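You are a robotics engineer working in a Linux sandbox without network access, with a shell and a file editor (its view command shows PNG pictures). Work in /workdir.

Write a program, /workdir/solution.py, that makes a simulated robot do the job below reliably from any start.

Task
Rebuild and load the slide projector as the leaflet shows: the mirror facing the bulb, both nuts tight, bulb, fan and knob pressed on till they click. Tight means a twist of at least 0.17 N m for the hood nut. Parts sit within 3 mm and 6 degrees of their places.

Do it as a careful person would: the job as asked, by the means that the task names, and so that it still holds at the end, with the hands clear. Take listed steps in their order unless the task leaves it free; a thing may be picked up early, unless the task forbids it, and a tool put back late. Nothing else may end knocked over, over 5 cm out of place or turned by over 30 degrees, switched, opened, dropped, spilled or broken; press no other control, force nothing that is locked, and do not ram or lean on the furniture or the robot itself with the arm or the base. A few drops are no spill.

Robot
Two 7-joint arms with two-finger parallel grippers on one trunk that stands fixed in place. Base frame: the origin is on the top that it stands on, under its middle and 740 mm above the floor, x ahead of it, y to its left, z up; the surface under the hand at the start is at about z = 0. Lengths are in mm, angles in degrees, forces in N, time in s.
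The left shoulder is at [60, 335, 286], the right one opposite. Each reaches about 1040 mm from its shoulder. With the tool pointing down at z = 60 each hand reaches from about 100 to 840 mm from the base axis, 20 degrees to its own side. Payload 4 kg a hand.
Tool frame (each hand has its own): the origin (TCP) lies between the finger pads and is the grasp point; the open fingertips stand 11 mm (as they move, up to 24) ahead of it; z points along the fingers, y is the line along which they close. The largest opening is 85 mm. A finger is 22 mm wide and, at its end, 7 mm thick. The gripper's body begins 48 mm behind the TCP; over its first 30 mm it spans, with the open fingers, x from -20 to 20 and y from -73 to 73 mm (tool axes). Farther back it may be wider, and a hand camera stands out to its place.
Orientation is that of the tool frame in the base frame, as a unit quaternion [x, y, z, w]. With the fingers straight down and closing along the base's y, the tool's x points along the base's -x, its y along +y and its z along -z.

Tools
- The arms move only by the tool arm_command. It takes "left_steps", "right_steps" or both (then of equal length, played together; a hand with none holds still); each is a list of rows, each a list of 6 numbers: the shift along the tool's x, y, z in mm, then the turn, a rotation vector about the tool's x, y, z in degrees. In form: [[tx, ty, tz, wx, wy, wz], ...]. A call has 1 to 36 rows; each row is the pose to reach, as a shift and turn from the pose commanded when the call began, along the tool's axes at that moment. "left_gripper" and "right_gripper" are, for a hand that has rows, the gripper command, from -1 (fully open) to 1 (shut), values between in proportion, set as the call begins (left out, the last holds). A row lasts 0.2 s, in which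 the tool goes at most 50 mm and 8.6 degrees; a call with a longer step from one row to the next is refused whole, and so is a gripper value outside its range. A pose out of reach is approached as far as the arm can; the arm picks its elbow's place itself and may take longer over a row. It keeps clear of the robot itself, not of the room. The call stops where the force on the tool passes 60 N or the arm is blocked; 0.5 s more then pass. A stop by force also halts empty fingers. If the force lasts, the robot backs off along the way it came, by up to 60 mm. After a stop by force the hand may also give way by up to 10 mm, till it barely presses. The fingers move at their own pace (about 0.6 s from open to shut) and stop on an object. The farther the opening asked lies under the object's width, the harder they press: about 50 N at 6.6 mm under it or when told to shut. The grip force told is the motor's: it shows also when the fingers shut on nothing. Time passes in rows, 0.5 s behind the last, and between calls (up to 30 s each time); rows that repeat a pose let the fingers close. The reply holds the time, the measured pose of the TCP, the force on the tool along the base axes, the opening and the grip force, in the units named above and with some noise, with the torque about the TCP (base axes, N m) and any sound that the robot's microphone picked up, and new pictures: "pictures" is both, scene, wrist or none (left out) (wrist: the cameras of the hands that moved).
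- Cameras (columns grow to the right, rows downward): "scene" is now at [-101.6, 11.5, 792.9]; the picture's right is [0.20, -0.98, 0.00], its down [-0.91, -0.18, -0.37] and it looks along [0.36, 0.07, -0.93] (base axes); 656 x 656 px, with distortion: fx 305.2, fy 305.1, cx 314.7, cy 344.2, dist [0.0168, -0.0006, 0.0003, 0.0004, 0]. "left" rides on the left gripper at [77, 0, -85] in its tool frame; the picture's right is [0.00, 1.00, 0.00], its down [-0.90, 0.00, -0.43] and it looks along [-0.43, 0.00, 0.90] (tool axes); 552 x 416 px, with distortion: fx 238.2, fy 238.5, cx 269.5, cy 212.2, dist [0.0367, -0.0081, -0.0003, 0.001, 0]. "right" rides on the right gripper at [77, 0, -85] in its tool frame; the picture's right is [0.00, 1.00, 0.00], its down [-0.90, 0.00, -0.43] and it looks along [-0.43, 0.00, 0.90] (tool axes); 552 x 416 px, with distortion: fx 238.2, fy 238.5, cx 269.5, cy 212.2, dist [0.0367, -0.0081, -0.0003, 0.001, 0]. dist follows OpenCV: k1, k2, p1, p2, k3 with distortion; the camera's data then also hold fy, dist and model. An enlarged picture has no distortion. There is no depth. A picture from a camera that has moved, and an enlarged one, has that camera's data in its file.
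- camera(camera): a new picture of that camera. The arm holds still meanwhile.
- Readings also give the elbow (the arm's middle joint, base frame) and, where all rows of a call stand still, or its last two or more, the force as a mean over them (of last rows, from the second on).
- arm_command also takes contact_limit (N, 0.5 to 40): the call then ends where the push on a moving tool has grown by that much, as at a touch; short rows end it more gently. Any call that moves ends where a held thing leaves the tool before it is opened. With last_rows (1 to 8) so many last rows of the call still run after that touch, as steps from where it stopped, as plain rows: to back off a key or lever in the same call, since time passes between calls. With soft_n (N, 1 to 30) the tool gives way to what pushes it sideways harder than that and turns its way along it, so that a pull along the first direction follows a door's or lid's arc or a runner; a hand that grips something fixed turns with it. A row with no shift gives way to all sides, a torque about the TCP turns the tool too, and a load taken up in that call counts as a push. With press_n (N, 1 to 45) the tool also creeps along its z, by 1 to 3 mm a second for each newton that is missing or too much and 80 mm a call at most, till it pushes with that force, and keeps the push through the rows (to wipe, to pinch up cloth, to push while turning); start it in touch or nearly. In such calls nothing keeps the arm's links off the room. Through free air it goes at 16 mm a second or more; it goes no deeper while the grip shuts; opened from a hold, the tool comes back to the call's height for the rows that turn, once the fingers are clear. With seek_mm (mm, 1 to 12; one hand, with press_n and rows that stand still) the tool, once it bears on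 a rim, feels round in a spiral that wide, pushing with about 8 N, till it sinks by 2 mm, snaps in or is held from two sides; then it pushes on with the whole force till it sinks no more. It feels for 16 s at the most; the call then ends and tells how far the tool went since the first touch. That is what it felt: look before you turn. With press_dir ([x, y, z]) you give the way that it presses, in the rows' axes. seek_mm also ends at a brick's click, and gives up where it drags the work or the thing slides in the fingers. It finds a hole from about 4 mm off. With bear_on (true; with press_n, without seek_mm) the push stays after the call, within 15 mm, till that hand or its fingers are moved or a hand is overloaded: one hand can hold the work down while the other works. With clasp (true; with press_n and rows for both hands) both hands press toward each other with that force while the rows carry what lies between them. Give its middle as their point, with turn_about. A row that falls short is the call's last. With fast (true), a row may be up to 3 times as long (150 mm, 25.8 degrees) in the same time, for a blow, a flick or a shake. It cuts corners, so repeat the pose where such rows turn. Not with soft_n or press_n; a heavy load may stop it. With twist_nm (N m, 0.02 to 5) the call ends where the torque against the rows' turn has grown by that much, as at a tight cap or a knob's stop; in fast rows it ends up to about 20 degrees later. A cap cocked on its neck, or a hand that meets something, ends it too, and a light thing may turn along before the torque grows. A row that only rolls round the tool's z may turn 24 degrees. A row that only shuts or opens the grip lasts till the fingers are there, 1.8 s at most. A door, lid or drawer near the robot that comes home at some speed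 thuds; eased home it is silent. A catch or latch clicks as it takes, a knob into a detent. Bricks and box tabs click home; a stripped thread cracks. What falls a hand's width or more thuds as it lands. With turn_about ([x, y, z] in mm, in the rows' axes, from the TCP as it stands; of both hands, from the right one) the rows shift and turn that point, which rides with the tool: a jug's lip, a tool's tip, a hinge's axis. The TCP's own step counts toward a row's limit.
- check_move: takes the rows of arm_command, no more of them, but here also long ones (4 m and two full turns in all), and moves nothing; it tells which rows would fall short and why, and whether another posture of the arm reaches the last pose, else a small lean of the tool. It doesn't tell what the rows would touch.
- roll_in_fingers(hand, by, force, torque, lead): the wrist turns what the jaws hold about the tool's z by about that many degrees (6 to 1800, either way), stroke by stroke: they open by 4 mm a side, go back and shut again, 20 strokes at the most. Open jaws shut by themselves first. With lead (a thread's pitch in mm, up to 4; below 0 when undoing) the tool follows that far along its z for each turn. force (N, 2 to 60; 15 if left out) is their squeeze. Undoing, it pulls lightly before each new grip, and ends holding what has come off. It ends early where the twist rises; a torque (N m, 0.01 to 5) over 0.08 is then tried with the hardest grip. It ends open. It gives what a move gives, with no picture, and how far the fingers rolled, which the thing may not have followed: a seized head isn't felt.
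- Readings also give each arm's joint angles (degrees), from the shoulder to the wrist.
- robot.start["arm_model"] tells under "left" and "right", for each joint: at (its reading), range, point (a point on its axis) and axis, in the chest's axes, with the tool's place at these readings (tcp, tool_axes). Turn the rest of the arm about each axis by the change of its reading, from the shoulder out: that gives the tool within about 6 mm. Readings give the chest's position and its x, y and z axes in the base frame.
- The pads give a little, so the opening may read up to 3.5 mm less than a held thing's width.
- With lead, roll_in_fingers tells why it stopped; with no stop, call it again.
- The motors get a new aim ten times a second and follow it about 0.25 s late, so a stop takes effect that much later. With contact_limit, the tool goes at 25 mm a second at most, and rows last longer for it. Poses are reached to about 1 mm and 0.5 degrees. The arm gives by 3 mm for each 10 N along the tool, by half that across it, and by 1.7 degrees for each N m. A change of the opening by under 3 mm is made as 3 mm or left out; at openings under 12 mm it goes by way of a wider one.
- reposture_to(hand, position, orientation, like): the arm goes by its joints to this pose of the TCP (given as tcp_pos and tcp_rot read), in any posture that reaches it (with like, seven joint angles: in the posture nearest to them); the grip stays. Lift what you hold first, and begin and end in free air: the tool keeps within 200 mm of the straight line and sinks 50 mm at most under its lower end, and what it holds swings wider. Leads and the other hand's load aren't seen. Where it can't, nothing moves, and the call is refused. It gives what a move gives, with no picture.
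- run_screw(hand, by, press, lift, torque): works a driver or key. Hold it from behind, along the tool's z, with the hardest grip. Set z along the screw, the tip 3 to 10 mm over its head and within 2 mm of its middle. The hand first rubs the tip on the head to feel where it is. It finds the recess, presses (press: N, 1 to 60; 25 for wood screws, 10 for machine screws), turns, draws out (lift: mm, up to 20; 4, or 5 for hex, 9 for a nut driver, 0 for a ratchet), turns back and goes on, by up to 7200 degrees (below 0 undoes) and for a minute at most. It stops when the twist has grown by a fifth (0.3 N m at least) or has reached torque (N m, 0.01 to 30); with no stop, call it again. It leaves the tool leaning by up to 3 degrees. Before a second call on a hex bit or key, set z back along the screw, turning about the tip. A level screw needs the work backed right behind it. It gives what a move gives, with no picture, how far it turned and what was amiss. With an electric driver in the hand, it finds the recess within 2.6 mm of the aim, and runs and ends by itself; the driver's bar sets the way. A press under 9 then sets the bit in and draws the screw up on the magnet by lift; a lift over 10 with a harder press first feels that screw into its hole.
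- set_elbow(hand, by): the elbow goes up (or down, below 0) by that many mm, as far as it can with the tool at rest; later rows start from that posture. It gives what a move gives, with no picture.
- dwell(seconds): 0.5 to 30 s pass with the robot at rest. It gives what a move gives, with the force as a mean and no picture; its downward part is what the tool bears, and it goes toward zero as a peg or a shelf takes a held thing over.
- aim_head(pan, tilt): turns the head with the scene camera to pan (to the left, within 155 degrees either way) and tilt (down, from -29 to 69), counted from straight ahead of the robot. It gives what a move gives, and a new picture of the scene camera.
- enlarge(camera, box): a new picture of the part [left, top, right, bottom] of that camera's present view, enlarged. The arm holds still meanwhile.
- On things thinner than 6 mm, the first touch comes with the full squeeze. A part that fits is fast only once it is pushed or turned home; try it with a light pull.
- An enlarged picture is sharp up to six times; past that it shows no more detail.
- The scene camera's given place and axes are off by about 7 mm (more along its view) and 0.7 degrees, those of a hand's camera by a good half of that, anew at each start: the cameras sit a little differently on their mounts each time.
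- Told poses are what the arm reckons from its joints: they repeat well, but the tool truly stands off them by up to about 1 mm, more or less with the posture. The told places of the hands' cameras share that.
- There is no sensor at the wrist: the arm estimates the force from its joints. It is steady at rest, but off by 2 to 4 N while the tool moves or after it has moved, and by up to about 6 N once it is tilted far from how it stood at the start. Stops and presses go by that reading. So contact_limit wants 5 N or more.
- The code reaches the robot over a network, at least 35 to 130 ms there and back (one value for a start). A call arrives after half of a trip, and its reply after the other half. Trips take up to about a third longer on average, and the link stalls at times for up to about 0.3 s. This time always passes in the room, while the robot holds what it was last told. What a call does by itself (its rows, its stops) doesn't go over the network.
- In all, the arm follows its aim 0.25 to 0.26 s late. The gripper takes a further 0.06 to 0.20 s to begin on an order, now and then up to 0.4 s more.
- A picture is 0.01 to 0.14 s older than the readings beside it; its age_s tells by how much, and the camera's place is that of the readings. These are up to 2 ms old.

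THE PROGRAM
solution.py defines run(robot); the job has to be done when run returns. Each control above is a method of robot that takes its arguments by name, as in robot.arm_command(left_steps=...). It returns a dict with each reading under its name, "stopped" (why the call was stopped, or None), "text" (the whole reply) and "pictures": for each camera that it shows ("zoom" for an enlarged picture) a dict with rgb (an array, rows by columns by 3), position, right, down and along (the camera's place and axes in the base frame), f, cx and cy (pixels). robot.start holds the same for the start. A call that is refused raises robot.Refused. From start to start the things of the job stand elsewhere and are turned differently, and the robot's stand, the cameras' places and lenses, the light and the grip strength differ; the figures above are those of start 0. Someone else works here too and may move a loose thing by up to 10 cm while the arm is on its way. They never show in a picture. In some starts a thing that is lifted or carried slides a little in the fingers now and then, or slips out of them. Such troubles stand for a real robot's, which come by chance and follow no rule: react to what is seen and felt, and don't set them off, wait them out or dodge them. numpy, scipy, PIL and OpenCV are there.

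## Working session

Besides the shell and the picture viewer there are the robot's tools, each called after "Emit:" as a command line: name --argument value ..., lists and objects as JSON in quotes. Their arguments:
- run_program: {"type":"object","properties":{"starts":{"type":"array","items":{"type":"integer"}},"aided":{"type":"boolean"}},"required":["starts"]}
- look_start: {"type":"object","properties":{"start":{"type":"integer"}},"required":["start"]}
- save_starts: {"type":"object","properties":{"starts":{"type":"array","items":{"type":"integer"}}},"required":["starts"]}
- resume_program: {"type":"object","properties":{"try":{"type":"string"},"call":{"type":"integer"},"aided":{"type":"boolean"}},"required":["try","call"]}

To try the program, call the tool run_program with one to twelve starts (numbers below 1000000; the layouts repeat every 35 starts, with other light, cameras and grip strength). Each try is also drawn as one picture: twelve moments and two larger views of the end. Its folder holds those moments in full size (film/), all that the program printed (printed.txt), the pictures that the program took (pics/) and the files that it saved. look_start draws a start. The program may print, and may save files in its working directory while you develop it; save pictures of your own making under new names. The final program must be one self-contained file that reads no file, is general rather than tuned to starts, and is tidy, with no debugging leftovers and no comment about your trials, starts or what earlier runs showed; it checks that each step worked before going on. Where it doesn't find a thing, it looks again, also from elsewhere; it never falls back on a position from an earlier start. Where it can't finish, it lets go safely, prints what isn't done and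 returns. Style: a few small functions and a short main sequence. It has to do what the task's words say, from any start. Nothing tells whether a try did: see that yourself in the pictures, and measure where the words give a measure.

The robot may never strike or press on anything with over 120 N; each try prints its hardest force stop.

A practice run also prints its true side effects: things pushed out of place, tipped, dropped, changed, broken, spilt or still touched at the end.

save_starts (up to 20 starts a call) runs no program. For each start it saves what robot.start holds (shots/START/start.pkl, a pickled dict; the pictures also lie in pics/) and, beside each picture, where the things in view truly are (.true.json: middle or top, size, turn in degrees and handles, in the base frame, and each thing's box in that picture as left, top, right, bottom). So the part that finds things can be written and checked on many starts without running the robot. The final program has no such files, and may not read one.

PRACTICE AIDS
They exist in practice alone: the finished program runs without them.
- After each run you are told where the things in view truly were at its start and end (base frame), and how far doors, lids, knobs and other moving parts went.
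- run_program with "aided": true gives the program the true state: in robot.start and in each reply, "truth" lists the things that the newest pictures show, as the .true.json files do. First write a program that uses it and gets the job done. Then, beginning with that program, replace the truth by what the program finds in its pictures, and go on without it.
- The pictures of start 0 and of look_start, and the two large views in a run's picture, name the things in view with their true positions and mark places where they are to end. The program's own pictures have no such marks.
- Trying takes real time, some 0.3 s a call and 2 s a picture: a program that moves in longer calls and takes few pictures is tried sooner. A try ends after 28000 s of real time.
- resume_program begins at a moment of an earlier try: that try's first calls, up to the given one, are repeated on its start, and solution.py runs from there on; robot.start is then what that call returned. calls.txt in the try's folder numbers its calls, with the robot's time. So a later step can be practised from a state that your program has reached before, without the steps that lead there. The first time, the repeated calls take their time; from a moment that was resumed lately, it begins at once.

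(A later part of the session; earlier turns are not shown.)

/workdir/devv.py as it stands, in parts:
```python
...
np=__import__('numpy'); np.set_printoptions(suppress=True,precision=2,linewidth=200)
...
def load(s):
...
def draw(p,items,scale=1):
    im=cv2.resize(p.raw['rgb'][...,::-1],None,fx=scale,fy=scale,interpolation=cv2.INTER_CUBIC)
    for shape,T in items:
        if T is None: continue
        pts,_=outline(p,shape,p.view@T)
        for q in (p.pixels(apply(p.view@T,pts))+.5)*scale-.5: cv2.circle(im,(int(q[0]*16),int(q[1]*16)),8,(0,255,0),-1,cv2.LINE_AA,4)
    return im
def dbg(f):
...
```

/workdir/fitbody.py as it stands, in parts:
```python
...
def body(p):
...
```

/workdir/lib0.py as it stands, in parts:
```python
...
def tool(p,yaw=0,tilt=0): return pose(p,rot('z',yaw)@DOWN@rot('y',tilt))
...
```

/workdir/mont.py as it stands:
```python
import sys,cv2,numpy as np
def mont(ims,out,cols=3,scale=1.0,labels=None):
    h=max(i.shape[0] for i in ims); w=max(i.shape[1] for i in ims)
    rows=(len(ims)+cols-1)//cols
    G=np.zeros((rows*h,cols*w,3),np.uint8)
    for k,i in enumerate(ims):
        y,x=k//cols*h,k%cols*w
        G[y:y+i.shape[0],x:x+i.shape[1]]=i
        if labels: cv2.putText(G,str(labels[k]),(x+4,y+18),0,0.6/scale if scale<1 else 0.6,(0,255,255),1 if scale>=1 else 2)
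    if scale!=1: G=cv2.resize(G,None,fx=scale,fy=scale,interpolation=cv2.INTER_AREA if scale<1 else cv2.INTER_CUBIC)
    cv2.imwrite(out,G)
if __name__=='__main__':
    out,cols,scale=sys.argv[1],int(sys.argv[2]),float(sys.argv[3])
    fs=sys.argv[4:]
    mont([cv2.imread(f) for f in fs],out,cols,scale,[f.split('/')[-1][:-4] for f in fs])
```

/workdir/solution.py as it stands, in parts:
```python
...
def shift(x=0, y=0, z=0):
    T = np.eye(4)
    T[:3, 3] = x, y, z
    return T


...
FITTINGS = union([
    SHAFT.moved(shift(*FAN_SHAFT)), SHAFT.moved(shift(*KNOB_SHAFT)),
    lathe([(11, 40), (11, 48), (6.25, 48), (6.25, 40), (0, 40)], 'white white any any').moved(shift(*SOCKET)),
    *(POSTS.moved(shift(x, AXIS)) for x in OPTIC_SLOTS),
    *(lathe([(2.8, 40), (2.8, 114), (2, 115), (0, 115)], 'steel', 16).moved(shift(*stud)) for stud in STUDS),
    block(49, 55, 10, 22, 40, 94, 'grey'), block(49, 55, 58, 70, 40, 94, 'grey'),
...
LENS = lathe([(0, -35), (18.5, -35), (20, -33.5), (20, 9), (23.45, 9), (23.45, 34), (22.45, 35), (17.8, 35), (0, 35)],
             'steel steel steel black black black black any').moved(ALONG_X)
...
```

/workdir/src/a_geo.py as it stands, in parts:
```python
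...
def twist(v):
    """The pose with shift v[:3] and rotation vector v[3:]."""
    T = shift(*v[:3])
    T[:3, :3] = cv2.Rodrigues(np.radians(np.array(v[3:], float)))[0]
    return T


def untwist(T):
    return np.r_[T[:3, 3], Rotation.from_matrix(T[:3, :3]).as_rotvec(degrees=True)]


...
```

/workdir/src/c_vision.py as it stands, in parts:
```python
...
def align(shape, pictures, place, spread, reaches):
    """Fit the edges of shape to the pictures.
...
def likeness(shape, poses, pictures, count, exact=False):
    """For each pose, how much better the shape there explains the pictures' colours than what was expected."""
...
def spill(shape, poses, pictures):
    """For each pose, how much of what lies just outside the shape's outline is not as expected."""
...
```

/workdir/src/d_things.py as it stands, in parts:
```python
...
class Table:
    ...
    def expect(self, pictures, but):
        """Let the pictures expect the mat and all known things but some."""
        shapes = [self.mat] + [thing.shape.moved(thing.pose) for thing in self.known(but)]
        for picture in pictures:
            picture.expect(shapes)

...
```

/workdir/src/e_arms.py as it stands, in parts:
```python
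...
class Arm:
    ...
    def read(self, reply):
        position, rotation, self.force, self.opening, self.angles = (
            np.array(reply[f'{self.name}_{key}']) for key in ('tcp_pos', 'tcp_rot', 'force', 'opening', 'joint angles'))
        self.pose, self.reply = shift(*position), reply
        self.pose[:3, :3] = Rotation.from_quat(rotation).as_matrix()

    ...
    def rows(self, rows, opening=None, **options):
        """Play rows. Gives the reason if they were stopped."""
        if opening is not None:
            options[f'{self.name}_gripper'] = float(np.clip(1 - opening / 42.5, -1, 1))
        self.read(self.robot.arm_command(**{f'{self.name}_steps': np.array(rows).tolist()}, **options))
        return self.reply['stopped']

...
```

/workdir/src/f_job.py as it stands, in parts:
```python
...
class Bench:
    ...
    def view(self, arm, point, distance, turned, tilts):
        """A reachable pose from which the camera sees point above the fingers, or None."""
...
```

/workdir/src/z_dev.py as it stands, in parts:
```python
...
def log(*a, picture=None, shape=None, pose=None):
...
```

```bash
cd /workdir && python3 mont.py tmp/m.jpg 3 0.5 runs/016_start5/dbg/{032,035,036}*.jpg runs/016_start7/dbg/{023,024,026,029,033}*.jpg runs/016_start2/dbg/127*.jpg; tail -32 runs/016_start5/log.txt | grep '^   #' | sed 's/  */ /g; s/arm_command //' | cut -c1-330;  grep -n '^   #\(13[6-9]\|14[0-5]\) ' runs/016_start7/log.txt | sed 's/  */ /g; s/arm_command //' | cut -c1-220
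```

```text
 #161 t=379.2 left 3 [0. 0. 0. 0. 0. 0.] {'left_gripper': 0.6941176470588235} -> [241.0, 10.6, 119.4] F[0.0, -0.5, 1.5] o12.7 q[ 70 31 5 106 6 56 26] 
 #162 t=380.8 left 5 [ -7.5 -0.1 -29. -0. 0. 0. ] -> [240.8, 10.8, 149.8] F[0.0, -0.5, -0.2] o12.7 q[ 69 28 5 104 6 61 26] 
 #163 t=382.5 left 5 [-10. -0.1 -38.7 0. 0. 0. ] {'left_gripper': 0.7011764705882353} -> [241.0, 10.9, 189.1] F[1.9, -0.7, -0.8] o12.7 q[ 69 24 4 100 6 68 26] 
 #165 t=387.7 left 18 [-308.3 5.1 99.6 -16.7 2. -70.6] {'left_gripper': 0.5529411764705883} -> [259.4, 333.9, 170.3] F[-0.7, 0.4, 0.4] o18.7 q[ 32 6 31 132 1 54 20] 
 #167 t=390.4 left 8 [-5.6 0.4 77.2 -0. 0. 0. ] -> [238.5, 341.5, 96.1] F[1.5, -0.4, 0.7] o18.7 q[ 28 18 31 142 -7 34 30] 
 #168 t=392.3 left 7 [ 5.9 -0.2 24.4 -0.1 0.2 0.2] {'contact_limit': 8} -> [239.4, 341.4, 71.4] F[-0.7, -0.4, 0.8] o18.7 q[ 24 23 27 143 -11 28 34] 
 #169 t=393.7 left 3 [0. 0. 0. 0. 0. 0.] {'left_gripper': 1.0} -> [239.5, 341.5, 71.4] F[0.2, 0.1, 0.9] o6.0 q[ 23 23 27 143 -12 28 35] 
 #170 t=395.3 left 5 [ -6.2 0.2 -29.3 0. 0. 0. ] -> [239.7, 341.5, 100.8] F[0.1, -0.6, -0.7] o6.0 q[ 27 17 30 141 -6 36 30] 
 #171 t=396.8 left 21 [ 84.1 313.1 -81.1 15. -0.5 71. ] -> [251.8, 326.7, 195.8] F[0.6, 1.1, -0.1] o0.0 q[ 35 1 29 130 4 60 18] ['stopped in row 5 (left hand): the held thing left the tool; the commanded pose is now the measured one']
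154: #136 t=329.7 left 4 [ -0. -0. -30. -0. 0. -0.] -> [300.2, 555.3, 89.3] F[-0.3, 1.4, -2.6] o46.0 q[-12 28 42 127 -33 36 -27] 
155: #137 t=334.7 left 21 [-203.2 17.5 -93.4 0.1 0. 105.1] -> [369.0, 363.7, 182.9] F[-0.6, 2.3, -3.1] o46.0 q[ 14 10 24 122 -6 49 14] 
156: #138 t=338.6 left 16 [-42. 155.2 31. 0.1 -0. 86.6] -> [326.8, 208.4, 151.8] F[-1.5, 0.4, -1.3] o46.0 q[ 28 12 4 127 -1 41 64] 
159: #140 t=340.7 left 7 [ 1. 0.7 26.1 -0.1 -4.5 0.8] {'contact_limit': 8} -> [326.4, 207.7, 126.0] F[-1.7, 0.5, -0.8] o46.0 q[ 32 17 5 128 3 38 57] 
162: #142 t=342.3 left 4 [ 1. 0.4 10.4 0.1 -0.3 0. ] {'contact_limit': 8} -> [325.7, 207.2, 117.6] F[-1.8, 1.5, 4.8] o46.0 q[ 33 18 5 128 4 37 56] 
164: #143 t=343.4 left 15 [ 1.9 -0.3 26. -0. 0.2 0. ] {'contact_limit': 6} -> [325.8, 207.1, 117.6] F[-0.3, 0.7, -0.8] o46.0 q[ 33 18 5 128 4 37 56] ["stopped in row 3 (left hand): the force on the tool changed by as muc
166: #144 t=344.8 left 3 [0. 0. 0. 0. 0. 0.] {'left_gripper': -0.24705882352941178} -> [325.8, 207.1, 117.5] F[-0.4, 0.7, -1.3] o52.6 q[ 33 18 5 128 4 37 56] 
167: #145 t=346.3 left 5 [ -2.6 -0. -29.9 0. -0. -0. ] -> [326.5, 207.1, 147.7] F[-2.1, 1.5, -2.6] o52.6 q[ 33 14 5 126 4 43 56] 
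```

View /workdir/tmp/m.jpg

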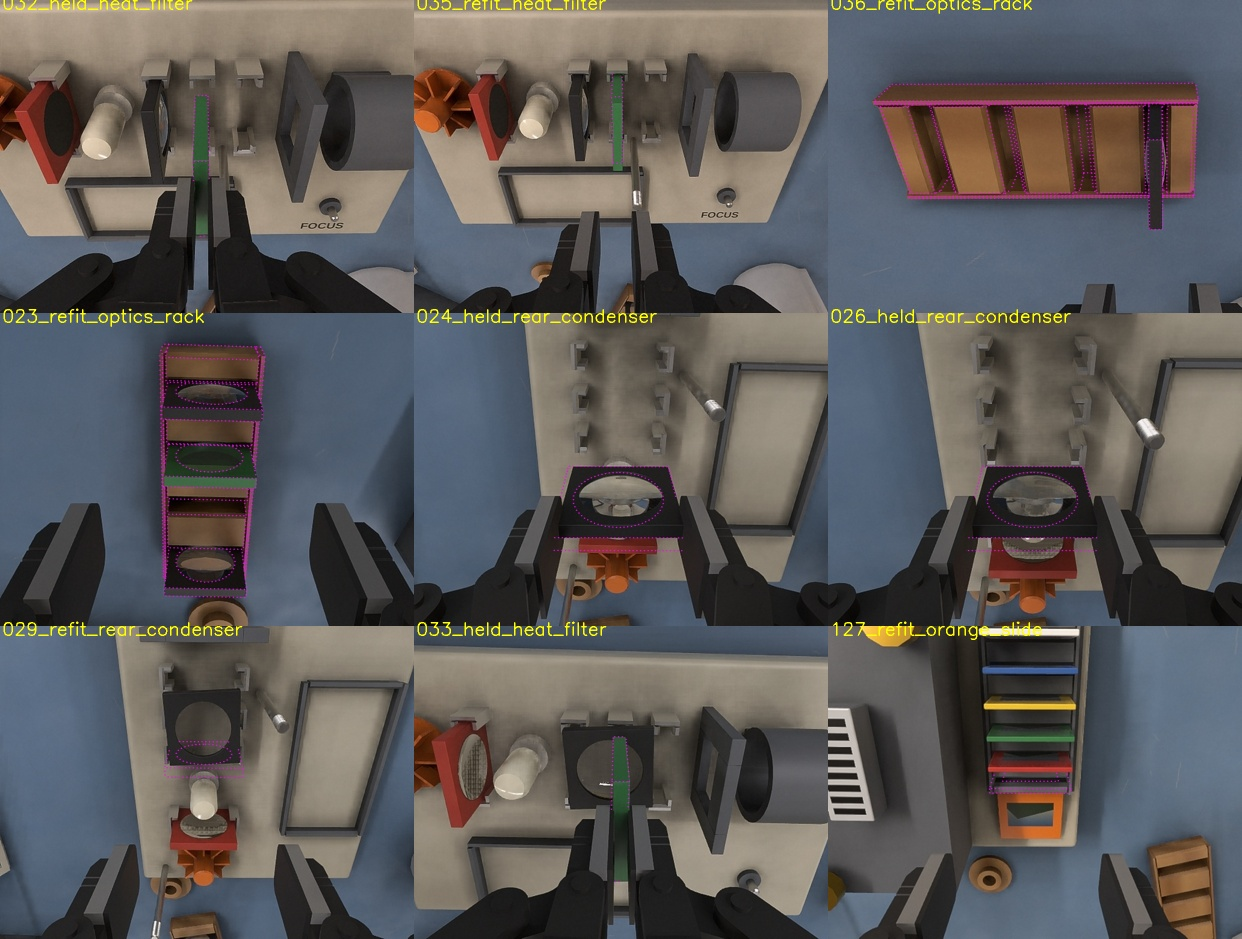

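```bash
cd /workdir
cat > t15.py <<'E'
from devv import *
import re
def cases(run):
    for l in open(f'runs/{run}/log.txt'):
        m=re.match(r'held (.*) (\d\.\d\d) \[(.*?)\] \[.*\] \[(\d+)\]',l)
        if m: yield m[1],float(m[2]),np.array(m[3].split(),float),glob.glob(f'runs/{run}/dbg/{int(m[4]):03d}*.pkl')[0]
if __name__=='__main__':
 for run in sys.argv[1:]:
  last=None
  for name,share,x,f in cases(run):
    if name==last: continue
    last=name
    p,W,pose,by=dbg(f); part=by[name]; tool=part.base.pose
    local=inv(twist(x))@part.local
    W.expect([p],[part]); res=[]
    for st,reaches in [((0,0,0),(1.5,1,.7,.7))]+[(s,(2.5,2,1.5,1,.7)) for s in itertools.product((-3,0,3),(-3,0,3),(-6,0,6))]:
        L=twist([st[0],0,st[1],0,st[2],0])@local
        y,cov,sh=align(part.edges,[p],lambda x,pic:pic.view@tool@twist(x)@L,[3,.5,3,1,5,1],reaches)
        T=(tool@twist(y)@L)[None]
        res.append((sh,untwist(twist(y)@L@inv(local))[[0,2,4]],likeness(part.shape,T,[p],600,True)[0],spill(part.shape,T,[p])[0]))
    fm=lambda r:f'{r[0]:.2f} {r[1].round(1)} L{r[2]:.2f} S{r[3]:.2f}'
    print(f[-22:-4],f'old {share:.2f}',x[[0,2,4]].round(1),'| nom',fm(res[0]),'| best',fm(max(res,key=lambda r:r[0])))
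E
OMP_NUM_THREADS=1 python3 t15.py 016_start7 016_start5 016_start2 | sed 's/  */ /g'
```

```text
7/dbg/002_held_fan old 0.71 [-0.7 0.8 0.1] | nom 0.70 [-0.6 0.8 0.1] L0.39 S0.20 | best 0.73 [-0.8 0.9 0.3] L0.40 S0.20
/dbg/010_held_bulb old 0.53 [-0.2 1.4 -0.2] | nom 0.54 [ 0.4 1. -1.3] L0.05 S0.34 | best 0.65 [ 1.6 0.3 -3.4] L0.05 S0.20
bg/017_held_mirror old 0.75 [-0.2 0.5 -0.7] | nom 0.83 [ 0.2 0.2 -0.8] L0.20 S0.26 | best 0.84 [-0.1 0.5 -0.8] L0.20 S0.26
eld_rear_condenser old 0.47 [-1.2 -1.4 4.4] | nom 0.37 [ 0.1 1. -0.9] L-0.01 S0.18 | best 0.72 [-0.1 5.2 -0.5] L0.02 S0.21
1_held_heat_filter old 0.56 [ 0.2 0.4 -0.4] | nom 0.51 [ 0.2 0.4 -0.3] L0.30 S0.48 | best 0.80 [ 1.8 -2.5 -1.7] L0.27 S0.47
5/dbg/002_held_fan old 0.71 [ 0.3 -0.2 0.2] | nom 0.71 [ 0.3 -0.1 0.2] L0.32 S0.28 | best 0.73 [ 0.6 -0.4 -0.3] L0.32 S0.28
/dbg/009_held_bulb old 0.80 [ 0.1 -0.6 0.1] | nom 0.80 [ 0.1 -0.6 0.1] L0.07 S0.22 | best 0.80 [ 0.1 -0.6 0.1] L0.07 S0.22
bg/016_held_mirror old 0.79 [-0.3 0.3 -0.1] | nom 0.78 [-0.3 0.4 -0.1] L0.21 S0.23 | best 0.82 [-2.3 2.4 1.2] L0.20 S0.23
eld_rear_condenser old 0.75 [-0.6 0.5 -0.1] | nom 0.76 [-0.6 0.5 -0.1] L0.31 S0.32 | best 0.77 [-1.3 1.4 0.3] L0.31 S0.32
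0_held_heat_filter old 0.81 [-0. 0.4 2.1] | nom 0.75 [ 0.1 0.4 -0.3] L0.25 S0.37 | best 0.85 [-1.7 3.3 3.1] L0.30 S0.35
2/dbg/002_held_fan old 0.67 [-0.1 0.4 -0. ] | nom 0.67 [-0.1 0.4 -0. ] L0.31 S0.12 | best 0.68 [-0.8 1. 0.8] L0.32 S0.12
/dbg/010_held_bulb old 0.67 [-0.8 1.5 1.4] | nom 0.72 [ 1.3 0.1 -2.3] L0.10 S0.66 | best 0.74 [ 1.8 -0.1 -3.2] L0.10 S0.66
bg/017_held_mirror old 0.76 [-0.7 1.3 -0.3] | nom 0.75 [-0.7 1.3 -0.3] L0.33 S0.22 | best 0.79 [-2.2 3.1 0.1] L0.33 S0.22
eld_rear_condenser old 0.60 [-1. 0.6 0.1] | nom 0.60 [-1. 0.6 0. ] L0.21 S0.33 | best 0.67 [-3.4 3.7 0.9] L0.22 S0.35
1_held_heat_filter old 0.86 [-0.1 0. -0.5] | nom 0.87 [-0.2 0.2 -0.5] L0.31 S0.23 | best 0.87 [ 0. -0.2 -0.6] L0.30 S0.23
ld_front_condenser old 0.78 [-0.5 0.4 0.1] | nom 0.78 [-0.5 0.4 0.1] L0.24 S0.43 | best 0.84 [-2.8 3.8 3.2] L0.26 S0.43
/dbg/045_held_hood old 0.86 [-0.5 0.3 0. ] | nom 0.85 [-0.5 0.3 0.1] L0.44 S0.50 | best 0.86 [-0.5 0.3 0.1] L0.44 S0.50
/052_held_rear_nut old 0.89 [-0.1 0.1 -0.8] | nom 0.89 [-0.1 0.1 -0.8] L0.32 S0.19 | best 0.89 [-0.3 0.4 -0.7] L0.32 S0.20
059_held_front_nut old 0.86 [-0.3 0.1 0.1] | nom 0.86 [-0.3 0.1 0.1] L0.45 S0.13 | best 0.88 [ 0.2 -0.8 0.6] L0.44 S0.14
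/dbg/066_held_knob old 0.46 [-1.4 -1.3 5.3] | nom 0.83 [-0.5 -0.1 -0.3] L0.55 S0.14 | best 0.85 [-0.3 -0.4 -0.4] L0.55 S0.13
/dbg/073_held_lens old 0.84 [ 0. 0.2 -0. ] | nom 0.84 [ 0. 0.2 -0.1] L0.53 S0.23 | best 0.84 [ 0. 0.2 -0.1] L0.53 S0.23
/080_held_magazine old 0.52 [0.2 0.5 0.6] | nom 0.49 [-0.1 1.2 0.1] L0.45 S0.49 | best 0.52 [0.2 0.5 0.6] L0.46 S0.57
7_held_white_slide old 0.96 [ 0.1 0.1 -0.4] | nom 0.96 [ 0.1 0.1 -0.4] L0.27 S0.54 | best 0.96 [ 0.7 -0.7 -0.6] L0.27 S0.54
94_held_blue_slide old 0.84 [ 0.1 -0.6 -0.9] | nom 0.84 [ 0.1 -0.6 -0.9] L0.26 S0.47 | best 0.85 [ 0.9 -1.5 -1.3] L0.26 S0.47
_held_yellow_slide old 0.80 [ 0.5 -0.5 -0.5] | nom 0.80 [ 0.5 -0.5 -0.4] L0.24 S0.57 | best 0.82 [ 0.2 -0.2 -0.3] L0.24 S0.57
8_held_green_slide old 0.76 [-1.6 0.7 2.8] | nom 0.86 [ 0.1 0. -0.7] L0.38 S0.46 | best 0.86 [ 0.1 0. -0.7] L0.38 S0.46
115_held_red_slide old 0.78 [ 0.2 -0.3 -0.2] | nom 0.78 [ 0.2 -0.3 -0.2] L0.15 S0.67 | best 0.80 [ 1. -1.1 -0.7] L0.15 S0.67
_held_orange_slide old 0.94 [ 0.2 0. -0.7] | nom 0.94 [ 0.2 0. -0.7] L0.10 S0.37 | best 0.94 [ 0.6 -0.4 -0.9] L0.10 S0.37
```

```bash
cd /workdir && grep -n '^   #\(27[7-9]\|28[0-4]\) ' runs/016_start2/log.txt | sed 's/  */ /g; s/arm_command //' | cut -c1-220; python3 - <<'E'
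import cv2
a=cv2.imread('runs/016_start2/dbg/078_refit_lens.jpg'); b=cv2.imread('runs/016_start2/dbg/043_refit_front_condenser.jpg')
import glob,pickle
f=glob.glob('runs/016_start2/dbg/078*.pkl')[0]; a=pickle.load(open(f,'rb'))['data']['rgb'][...,::-1]
f=glob.glob('runs/016_start2/dbg/043*.pkl')[0]; b=pickle.load(open(f,'rb'))['data']['rgb'][...,::-1]
print(a.shape)
import numpy as np
cv2.imwrite('tmp/m.jpg',np.hstack([cv2.resize(a[40:320,160:390],(575,700),interpolation=cv2.INTER_CUBIC),cv2.resize(b[20:300,100:450],(875,700),interpolation=cv2.INTER_CUBIC)]))
E
python3 -c "
import json,glob
f=glob.glob('/workdir/shots/*/pics/*left*.true.json')[0]; print(open(f).read()[:600])"
```

```text
359: #278 t=663.2 right 4 [ 0.2 -0.6 10.3 0. -0.3 -0.2] {'contact_limit': 8} -> [373.3, -200.2, 76.9] F[1.5, 0.0, 0.9] o46.8 q[ 20 27 -3 125 3 29 59] 
361: #279 t=668.0 right 21 [39.4 0.1 0. -0.1 0.2 0.2] {'contact_limit': 6} -> [377.5, -161.3, 76.8] F[-1.1, -0.4, -1.2] o46.8 q[ 25 28 -4 121 3 30 54] 
362: #280 t=669.8 right 6 [ 9.9 -0. 0. -0. 0. 0.1] {'contact_limit': 6} -> [377.7, -152.8, 77.0] F[-0.9, -0.1, 0.8] o46.8 q[ 26 29 -3 120 3 31 53] 
364: #281 t=671.1 right 3 [0. 0. 0. 0. 0. 0.] {'right_gripper': -0.2682352941176471} -> [378.8, -150.9, 77.0] F[-2.0, 1.7, -0.6] o53.6 q[ 27 29 -3 120 3 31 52] 
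365: #282 t=672.7 right 5 [ 0.1 0.2 -30. -0. 0. -0. ] -> [378.6, -151.5, 107.4] F[-2.4, -0.1, 0.8] o53.6 q[ 26 25 -4 119 3 36 52] 
366: #283 t=674.4 right 5 [ 0.1 0.3 -40. -0. 0. 0. ] {'right_gripper': -0.26117647058823534} -> [378.4, -151.6, 147.5] F[0.8, -1.8, 0.3] o53.6 q[ 26 20 -4 116 2 44 53] 
(417, 552, 3)
{"time_s": 0.0, "things": [{"name": "projector body", "centre": [230.0, 99.0, 58.0], "size": [300.0, 190.0, 115.0], "yaw": 84.0, "tilt": 0, "foot_top_z": [0.0, 115.0], "box": [53, -2, 341, 85]}, {"name": "red-framed mirror", "centre": [255.0, 451.0, 29.0], "size": [6.0, 46.0, 46.0], "yaw": -92.0, "tilt": 0, "foot_top_z": [6.0, 52.0], "box": [510, -4, 554, 18]}, {"name": "condenser lens", "centre": [258.0, 523.0, 29.0], "size": [10.0, 46.0, 46.0], "yaw": -92.0, "tilt": 0, "foot_top_z": [6.0, 52.0]}, {"name": "green heat filter", "centre": [257.0, 487.0, 29.0], "size": [6.0, 46.0, 46.0], "yaw": 
```

View /workdir/tmp/m.jpg

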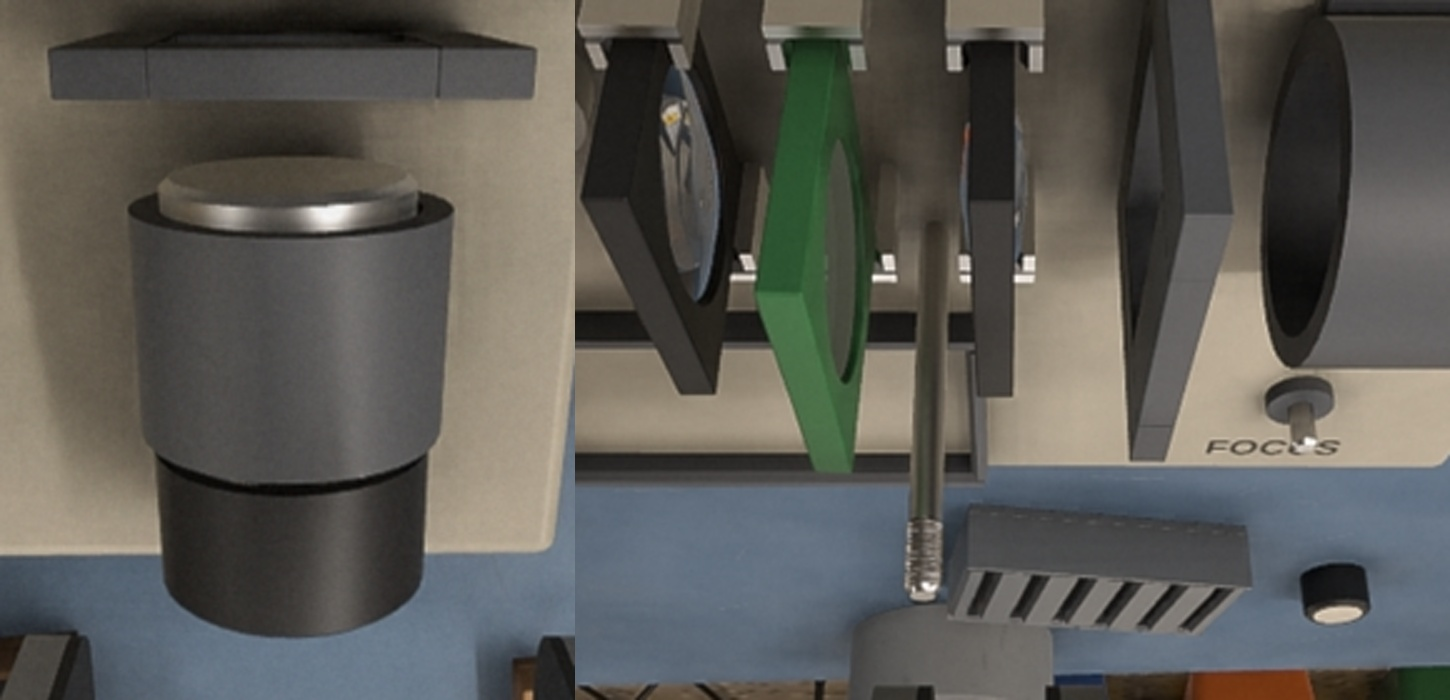

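```bash
cd /workdir && cat > x2.py <<'E'
def run(robot):
    r=robot.start
    for i in range(14):
        R=Rotation.from_quat(r['right_tcp_rot']).as_matrix()
        d=R.T@[0,0,-1.5]
        r=robot.arm_command(right_steps=[[*d,0,0,0]]*4)
        print(r['right_tcp_pos'],r['right_force'],r['right_moment'],r['stopped'],[l for l in r['text'].split('\n') if 'heard' in l])
        if r['right_force'][2]>25: break
E
cp x2.py solution.py; cat > t16.py <<'E'
from devv import *
p,W,pose,by=dbg(glob.glob('runs/016_start2/dbg/078*.pkl')[0])
W.expect([p],[W.lens]); 
T=W.body.pose@shift(102.5,40,64.55)
x,c,s=align(LENS,[p],lambda x,pic:pic.view@T@twist(x),[3,.2,.2,.01,.5,.5],(2,1.5,1,.7)); print(x,s,np.sqrt(np.diag(c)))
cv2.imwrite('tmp/m.jpg',draw(p,[(LENS,T@twist(x)),(FITTINGS,W.body.pose)],2.5)[100:800,400:1000])
E
python3 t16.py; grep 'match lens' runs/016_start2/log.txt
```

```text
[ 0.76 -0.03  0.01  0.    0.06  0.25] 0.7843675554708339 [0.13 0.13 0.18 0.01 0.32 0.31]
match lens 1.18 [ 541.2 -358.9   22.9   -3.6   -3.7  -88.7] 
```

Emit:
resume_program --try "016_start2" --call 162

```text
start 2: the program crashed; ended at 375 s after 0 calls; force stops 0; side effects: sp filter is still touched; picture: runs/017_start2/film.png
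truly, at the start (base frame, mm): projector body middle [348.0, -25.0, 58.0], turned -95.0 degrees; red-framed mirror middle [160.0, 214.0, 29.0], turned -80.0 degrees; condenser lens middle [147.0, 285.0, 29.0], turned -80.0 degrees; green heat filter middle [154.0, 250.0, 29.0], turned -80.0 degrees; condenser lens middle [166.0, 179.0, 29.0], turned -80.0 degrees; lamp hood middle [452.0, 368.0, 40.0], turned -10.0 degrees; projection lens middle [541.0, -359.0, 23.0], turned -89.0 degrees; slide magazine middle [109.0, -70.0, 13.0], turned -105.0 degrees; white photo slide middle [287.0, -325.0, 31.0], turned -90.0 degrees; blue photo slide middle [288.0, -229.0, 31.0], turned -90.0 degrees; yellow photo slide middle [287.0, -389.0, 31.0], turned -90.0 degrees; green photo slide middle [288.0, -261.0, 31.0], turned -90.0 degrees; red photo slide middle [287.0, -357.0, 31.0], turned -90.0 degrees; orange photo slide middle [287.0, -293.0, 31.0], turned -90.0 degrees; projector bulb middle [460.0, 172.0, 9.0], turned -176.0 degrees; orange fan middle [143.0, 64.0, 16.0], turned 69.0 degrees
truly, at the end (base frame, mm): projector body middle [348.0, -25.0, 58.0], turned -95.0 degrees; red-framed mirror middle [394.0, 48.0, 63.0], turned -95.0 degrees; condenser lens middle [147.0, 285.0, 29.0], turned -80.0 degrees; green heat filter middle [388.0, -32.0, 77.0], turned -95.0 degrees; condenser lens middle [390.0, -8.0, 63.0], turned -95.0 degrees; lamp hood middle [452.0, 368.0, 40.0], turned -10.0 degrees; projection lens middle [541.0, -359.0, 23.0], turned -89.0 degrees; slide magazine middle [109.0, -70.0, 13.0], turned -105.0 degrees; white photo slide middle [287.0, -325.0, 31.0], turned -90.0 degrees; blue photo slide middle [288.0, -229.0, 31.0], turned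 -90.0 degrees; yellow photo slide middle [287.0, -389.0, 31.0], turned -90.0 degrees; green photo slide middle [288.0, -261.0, 31.0], turned -90.0 degrees; red photo slide middle [287.0, -357.0, 31.0], turned -90.0 degrees; orange photo slide middle [287.0, -293.0, 31.0], turned -90.0 degrees; projector bulb middle [392.0, 20.0, 63.0], turned 97.0 degrees; orange fan middle [397.0, 86.0, 60.0], turned 40.0 degrees
Traceback (most recent call last):
  File "solution.py", line 4, in run
    R=Rotation.from_quat(r['right_tcp_rot']).as_matrix()
      ^^^^^^^^
NameError: name 'Rotation' is not defined
```

View /workdir/tmp/m.jpg

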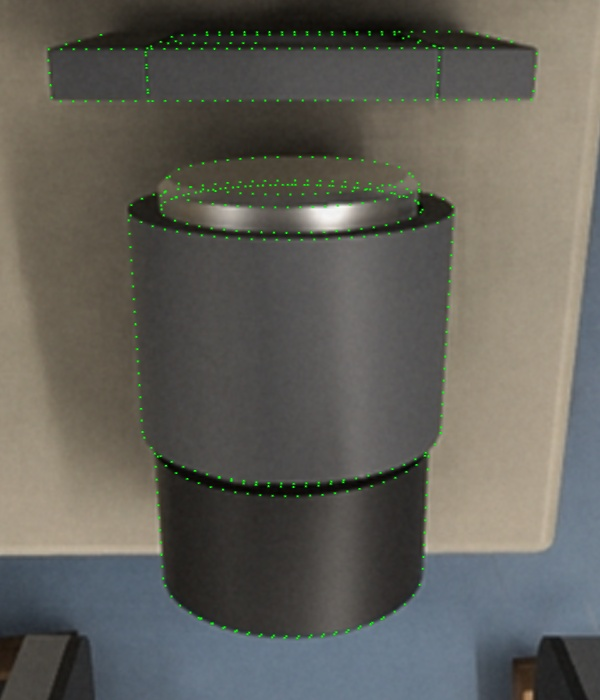

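```bash
cd /workdir && cat > solution.py <<'E'
import numpy as np
from scipy.spatial.transform import Rotation
def run(robot):
    r=robot.start
    lens=r['right_opening']>30
    way=np.array([.1,1,0])*1.2 if lens else np.array([0,0,-1.5])
    for i in range(14):
        R=Rotation.from_quat(r['right_tcp_rot']).as_matrix()
        d=R.T@way
        r=robot.arm_command(right_steps=[[*d,0,0,0]]*4)
        print(r['right_tcp_pos'],r['right_force'],r['right_moment'],r['stopped'],[l for l in r['text'].split('\n') if 'heard' in l])
        if np.linalg.norm(r['right_force'])>22: break
E
```

```text
(no output)
```

Emit:
resume_program --try "016_start2" --call 162

```text
start 2: the program ran to its end; ended at 394 s after 14 calls; force stops 0; side effects: sp filter is still touched; picture: runs/018_start2/film.png
truly, at the start (base frame, mm): projector body middle [348.0, -25.0, 58.0], turned -95.0 degrees; red-framed mirror middle [160.0, 214.0, 29.0], turned -80.0 degrees; condenser lens middle [147.0, 285.0, 29.0], turned -80.0 degrees; green heat filter middle [154.0, 250.0, 29.0], turned -80.0 degrees; condenser lens middle [166.0, 179.0, 29.0], turned -80.0 degrees; lamp hood middle [452.0, 368.0, 40.0], turned -10.0 degrees; projection lens middle [541.0, -359.0, 23.0], turned -89.0 degrees; slide magazine middle [109.0, -70.0, 13.0], turned -105.0 degrees; white photo slide middle [287.0, -325.0, 31.0], turned -90.0 degrees; blue photo slide middle [288.0, -229.0, 31.0], turned -90.0 degrees; yellow photo slide middle [287.0, -389.0, 31.0], turned -90.0 degrees; green photo slide middle [288.0, -261.0, 31.0], turned -90.0 degrees; red photo slide middle [287.0, -357.0, 31.0], turned -90.0 degrees; orange photo slide middle [287.0, -293.0, 31.0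], turned -90.0 degrees; projector bulb middle [460.0, 172.0, 9.0], turned -176.0 degrees; orange fan middle [143.0, 64.0, 16.0], turned 69.0 degrees
truly, at the end (base frame, mm): projector body middle [348.0, -25.0, 58.0], turned -95.0 degrees; red-framed mirror middle [394.0, 48.0, 63.0], turned -95.0 degrees; condenser lens middle [147.0, 285.0, 29.0], turned -80.0 degrees; green heat filter middle [388.0, -32.0, 63.0], turned -95.0 degrees; condenser lens middle [390.0, -8.0, 63.0], turned -95.0 degrees; lamp hood middle [452.0, 368.0, 40.0], turned -10.0 degrees; projection lens middle [541.0, -359.0, 23.0], turned -89.0 degrees; slide magazine middle [109.0, -70.0, 13.0], turned -105.0 degrees; white photo slide middle [287.0, -325.0, 31.0], turned -90.0 degrees; blue photo slide middle [288.0, -229.0, 31.0], turned -90.0 degrees; yellow photo slide middle [287.0, -389.0, 31.0], turned -90.0 degrees; green photo slide middle [288.0, -261.0, 31.0], turned -90.0 degrees; red photo slide middle [287.0, -357.0, 31.0], turned -90.0 degrees; orange photo slide middle [287.0, -293.0, 31.0], turned -90.0 degrees; projector bulb middle [392.0, 20.0, 63.0], turned 97.0 degrees; orange fan middle [397.0, 86.0, 60.0], turned 40.0 degrees
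[392.6, -32.6, 119.4] [-3.6, 0.1, 0.3] [0.01, -0.14, -0.08] None []
[392.7, -32.6, 119.3] [-4.4, -0.5, 4.2] [-0.01, -0.07, -0.09] None []
[392.8, -32.5, 119.0] [-4.5, -0.4, 5.8] [-0.07, -0.05, -0.08] None []
[393.0, -32.2, 118.3] [-4.2, -0.3, 6.6] [-0.05, 0.02, -0.07] None []
[393.1, -32.3, 116.6] [-4.3, -1.0, 7.7] [0.0, 0.02, -0.13] None []
[393.3, -32.1, 115.4] [-3.6, -1.1, 7.9] [0.09, 0.17, -0.05] None []
[392.8, -32.3, 114.0] [-2.3, -2.4, 6.9] [0.33, 0.11, -0.12] None []
[393.0, -32.1, 112.3] [-2.5, -2.4, 6.5] [0.19, 0.17, -0.13] None []
[392.8, -32.1, 110.9] [-1.7, -2.4, 6.9] [0.1, 0.13, -0.12] None []
[393.3, -32.2, 109.4] [-2.7, -2.5, 8.0] [0.05, 0.21, -0.07] None []
[393.0, -32.2, 107.9] [-3.5, -0.5, 8.5] [-0.19, -0.13, -0.04] None []
[393.1, -32.2, 106.1] [-4.4, -0.1, 9.1] [-0.19, 0.0, -0.09] None []
[393.2, -32.1, 105.5] [-4.1, -1.0, 10.5] [-0.17, -0.05, -0.07] None []
[393.2, -32.1, 105.5] [-4.5, -1.7, 13.7] [-0.17, 0.01, -0.06] None []
```

Emit:
resume_program --try "016_start2" --call 280

```text
start 2: the program ran to its end; ended at 684 s after 10 calls; force stops 0; side effects: sp lens is still touched; picture: runs/019_start2/film.png
truly, at the start (base frame, mm): projector body middle [348.0, -25.0, 58.0], turned -95.0 degrees; red-framed mirror middle [160.0, 214.0, 29.0], turned -80.0 degrees; condenser lens middle [147.0, 285.0, 29.0], turned -80.0 degrees; green heat filter middle [154.0, 250.0, 29.0], turned -80.0 degrees; condenser lens middle [166.0, 179.0, 29.0], turned -80.0 degrees; lamp hood middle [452.0, 368.0, 40.0], turned -10.0 degrees; projection lens middle [541.0, -359.0, 23.0], turned -89.0 degrees; slide magazine middle [109.0, -70.0, 13.0], turned -105.0 degrees; white photo slide middle [287.0, -325.0, 31.0],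 turned -90.0 degrees; blue photo slide middle [288.0, -229.0, 31.0], turned -90.0 degrees; yellow photo slide middle [287.0, -389.0, 31.0], turned -90.0 degrees; green photo slide middle [288.0, -261.0, 31.0], turned -90.0 degrees; red photo slide middle [287.0, -357.0, 31.0], turned -90.0 degrees; orange photo slide middle [287.0, -293.0, 31.0], turned -90.0 degrees; projector bulb middle [460.0, 172.0, 9.0], turned -176.0 degrees; orange fan middle [143.0, 64.0, 16.0], turned 69.0 degrees
truly, at the end (base frame, mm): projector body middle [350.0, -24.0, 58.0], turned -95.0 degrees; red-framed mirror middle [396.0, 48.0, 63.0], turned -95.0 degrees; green heat filter middle [389.0, -31.0, 76.0], turned -95.0 degrees; condenser lens middle [391.0, -7.0, 63.0], turned -95.0 degrees; lamp hood middle [395.0, 24.0, 80.0], turned -95.0 degrees; projection lens middle [380.0, -128.0, 64.0], turned -95.0 degrees; slide magazine middle [109.0, -70.0, 13.0], turned -105.0 degrees; white photo slide middle [287.0, -325.0, 31.0], turned -90.0 degrees; blue photo slide middle [288.0, -229.0, 31.0], turned -90.0 degrees; yellow photo slide middle [287.0, -389.0, 31.0], turned -90.0 degrees; green photo slide middle [288.0, -261.0, 31.0], turned -90.0 degrees; red photo slide middle [287.0, -357.0, 31.0], turned -90.0 degrees; orange photo slide middle [287.0, -293.0, 31.0], turned -90.0 degrees; projector bulb middle [394.0, 20.0, 63.0], turned 96.0 degrees; orange fan middle [400.0, 87.0, 60.0], turned 40.0 degrees; focus knob middle [286.0, -118.0, 54.0], turned 93.0 degrees
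[377.8, -152.9, 76.4] [-1.6, -2.7, 2.1] [-0.28, -0.15, -0.01] None []
[377.8, -152.9, 76.4] [-1.5, -4.2, 0.9] [-0.29, -0.17, 0.01] None []
[377.8, -152.9, 76.4] [-1.4, -6.2, 1.3] [-0.29, -0.17, 0.04] None []
[377.8, -152.9, 76.4] [-1.6, -8.2, 1.8] [-0.22, -0.17, 0.05] None []
[377.7, -152.9, 76.4] [-1.4, -12.0, 2.5] [-0.19, -0.16, 0.09] None []
[377.7, -152.9, 76.2] [-1.5, -13.9, 2.9] [-0.17, -0.16, 0.13] None []
[377.7, -152.9, 76.2] [-1.5, -15.9, 3.1] [-0.16, -0.15, 0.16] None []
[377.7, -152.8, 76.2] [-1.5, -17.8, 3.4] [-0.16, -0.13, 0.2] None []
[378.0, -152.3, 76.3] [-1.8, -19.2, 4.3] [-0.39, -0.15, 0.41] None []
[378.4, -150.2, 76.5] [-2.7, -21.3, 5.3] [-0.12, -0.4, 0.17] None []
```

```bash
cd /workdir && cat runs/018_start2/printed.txt runs/019_start2/printed.txt
```

```text
[392.6, -32.6, 119.4] [-3.6, 0.1, 0.3] [0.01, -0.14, -0.08] None []
[392.7, -32.6, 119.3] [-4.4, -0.5, 4.2] [-0.01, -0.07, -0.09] None []
[392.8, -32.5, 119.0] [-4.5, -0.4, 5.8] [-0.07, -0.05, -0.08] None []
[393.0, -32.2, 118.3] [-4.2, -0.3, 6.6] [-0.05, 0.02, -0.07] None []
[393.1, -32.3, 116.6] [-4.3, -1.0, 7.7] [0.0, 0.02, -0.13] None []
[393.3, -32.1, 115.4] [-3.6, -1.1, 7.9] [0.09, 0.17, -0.05] None []
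[392.8, -32.3, 114.0] [-2.3, -2.4, 6.9] [0.33, 0.11, -0.12] None []
[393.0, -32.1, 112.3] [-2.5, -2.4, 6.5] [0.19, 0.17, -0.13] None []
[392.8, -32.1, 110.9] [-1.7, -2.4, 6.9] [0.1, 0.13, -0.12] None []
[393.3, -32.2, 109.4] [-2.7, -2.5, 8.0] [0.05, 0.21, -0.07] None []
[393.0, -32.2, 107.9] [-3.5, -0.5, 8.5] [-0.19, -0.13, -0.04] None []
[393.1, -32.2, 106.1] [-4.4, -0.1, 9.1] [-0.19, 0.0, -0.09] None []
[393.2, -32.1, 105.5] [-4.1, -1.0, 10.5] [-0.17, -0.05, -0.07] None []
[393.2, -32.1, 105.5] [-4.5, -1.7, 13.7] [-0.17, 0.01, -0.06] None []
[377.8, -152.9, 76.4] [-1.6, -2.7, 2.1] [-0.28, -0.15, -0.01] None []
[377.8, -152.9, 76.4] [-1.5, -4.2, 0.9] [-0.29, -0.17, 0.01] None []
[377.8, -152.9, 76.4] [-1.4, -6.2, 1.3] [-0.29, -0.17, 0.04] None []
[377.8, -152.9, 76.4] [-1.6, -8.2, 1.8] [-0.22, -0.17, 0.05] None []
[377.7, -152.9, 76.4] [-1.4, -12.0, 2.5] [-0.19, -0.16, 0.09] None []
[377.7, -152.9, 76.2] [-1.5, -13.9, 2.9] [-0.17, -0.16, 0.13] None []
[377.7, -152.9, 76.2] [-1.5, -15.9, 3.1] [-0.16, -0.15, 0.16] None []
[377.7, -152.8, 76.2] [-1.5, -17.8, 3.4] [-0.16, -0.13, 0.2] None []
[378.0, -152.3, 76.3] [-1.8, -19.2, 4.3] [-0.39, -0.15, 0.41] None []
[378.4, -150.2, 76.5] [-2.7, -21.3, 5.3] [-0.12, -0.4, 0.17] None []
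```

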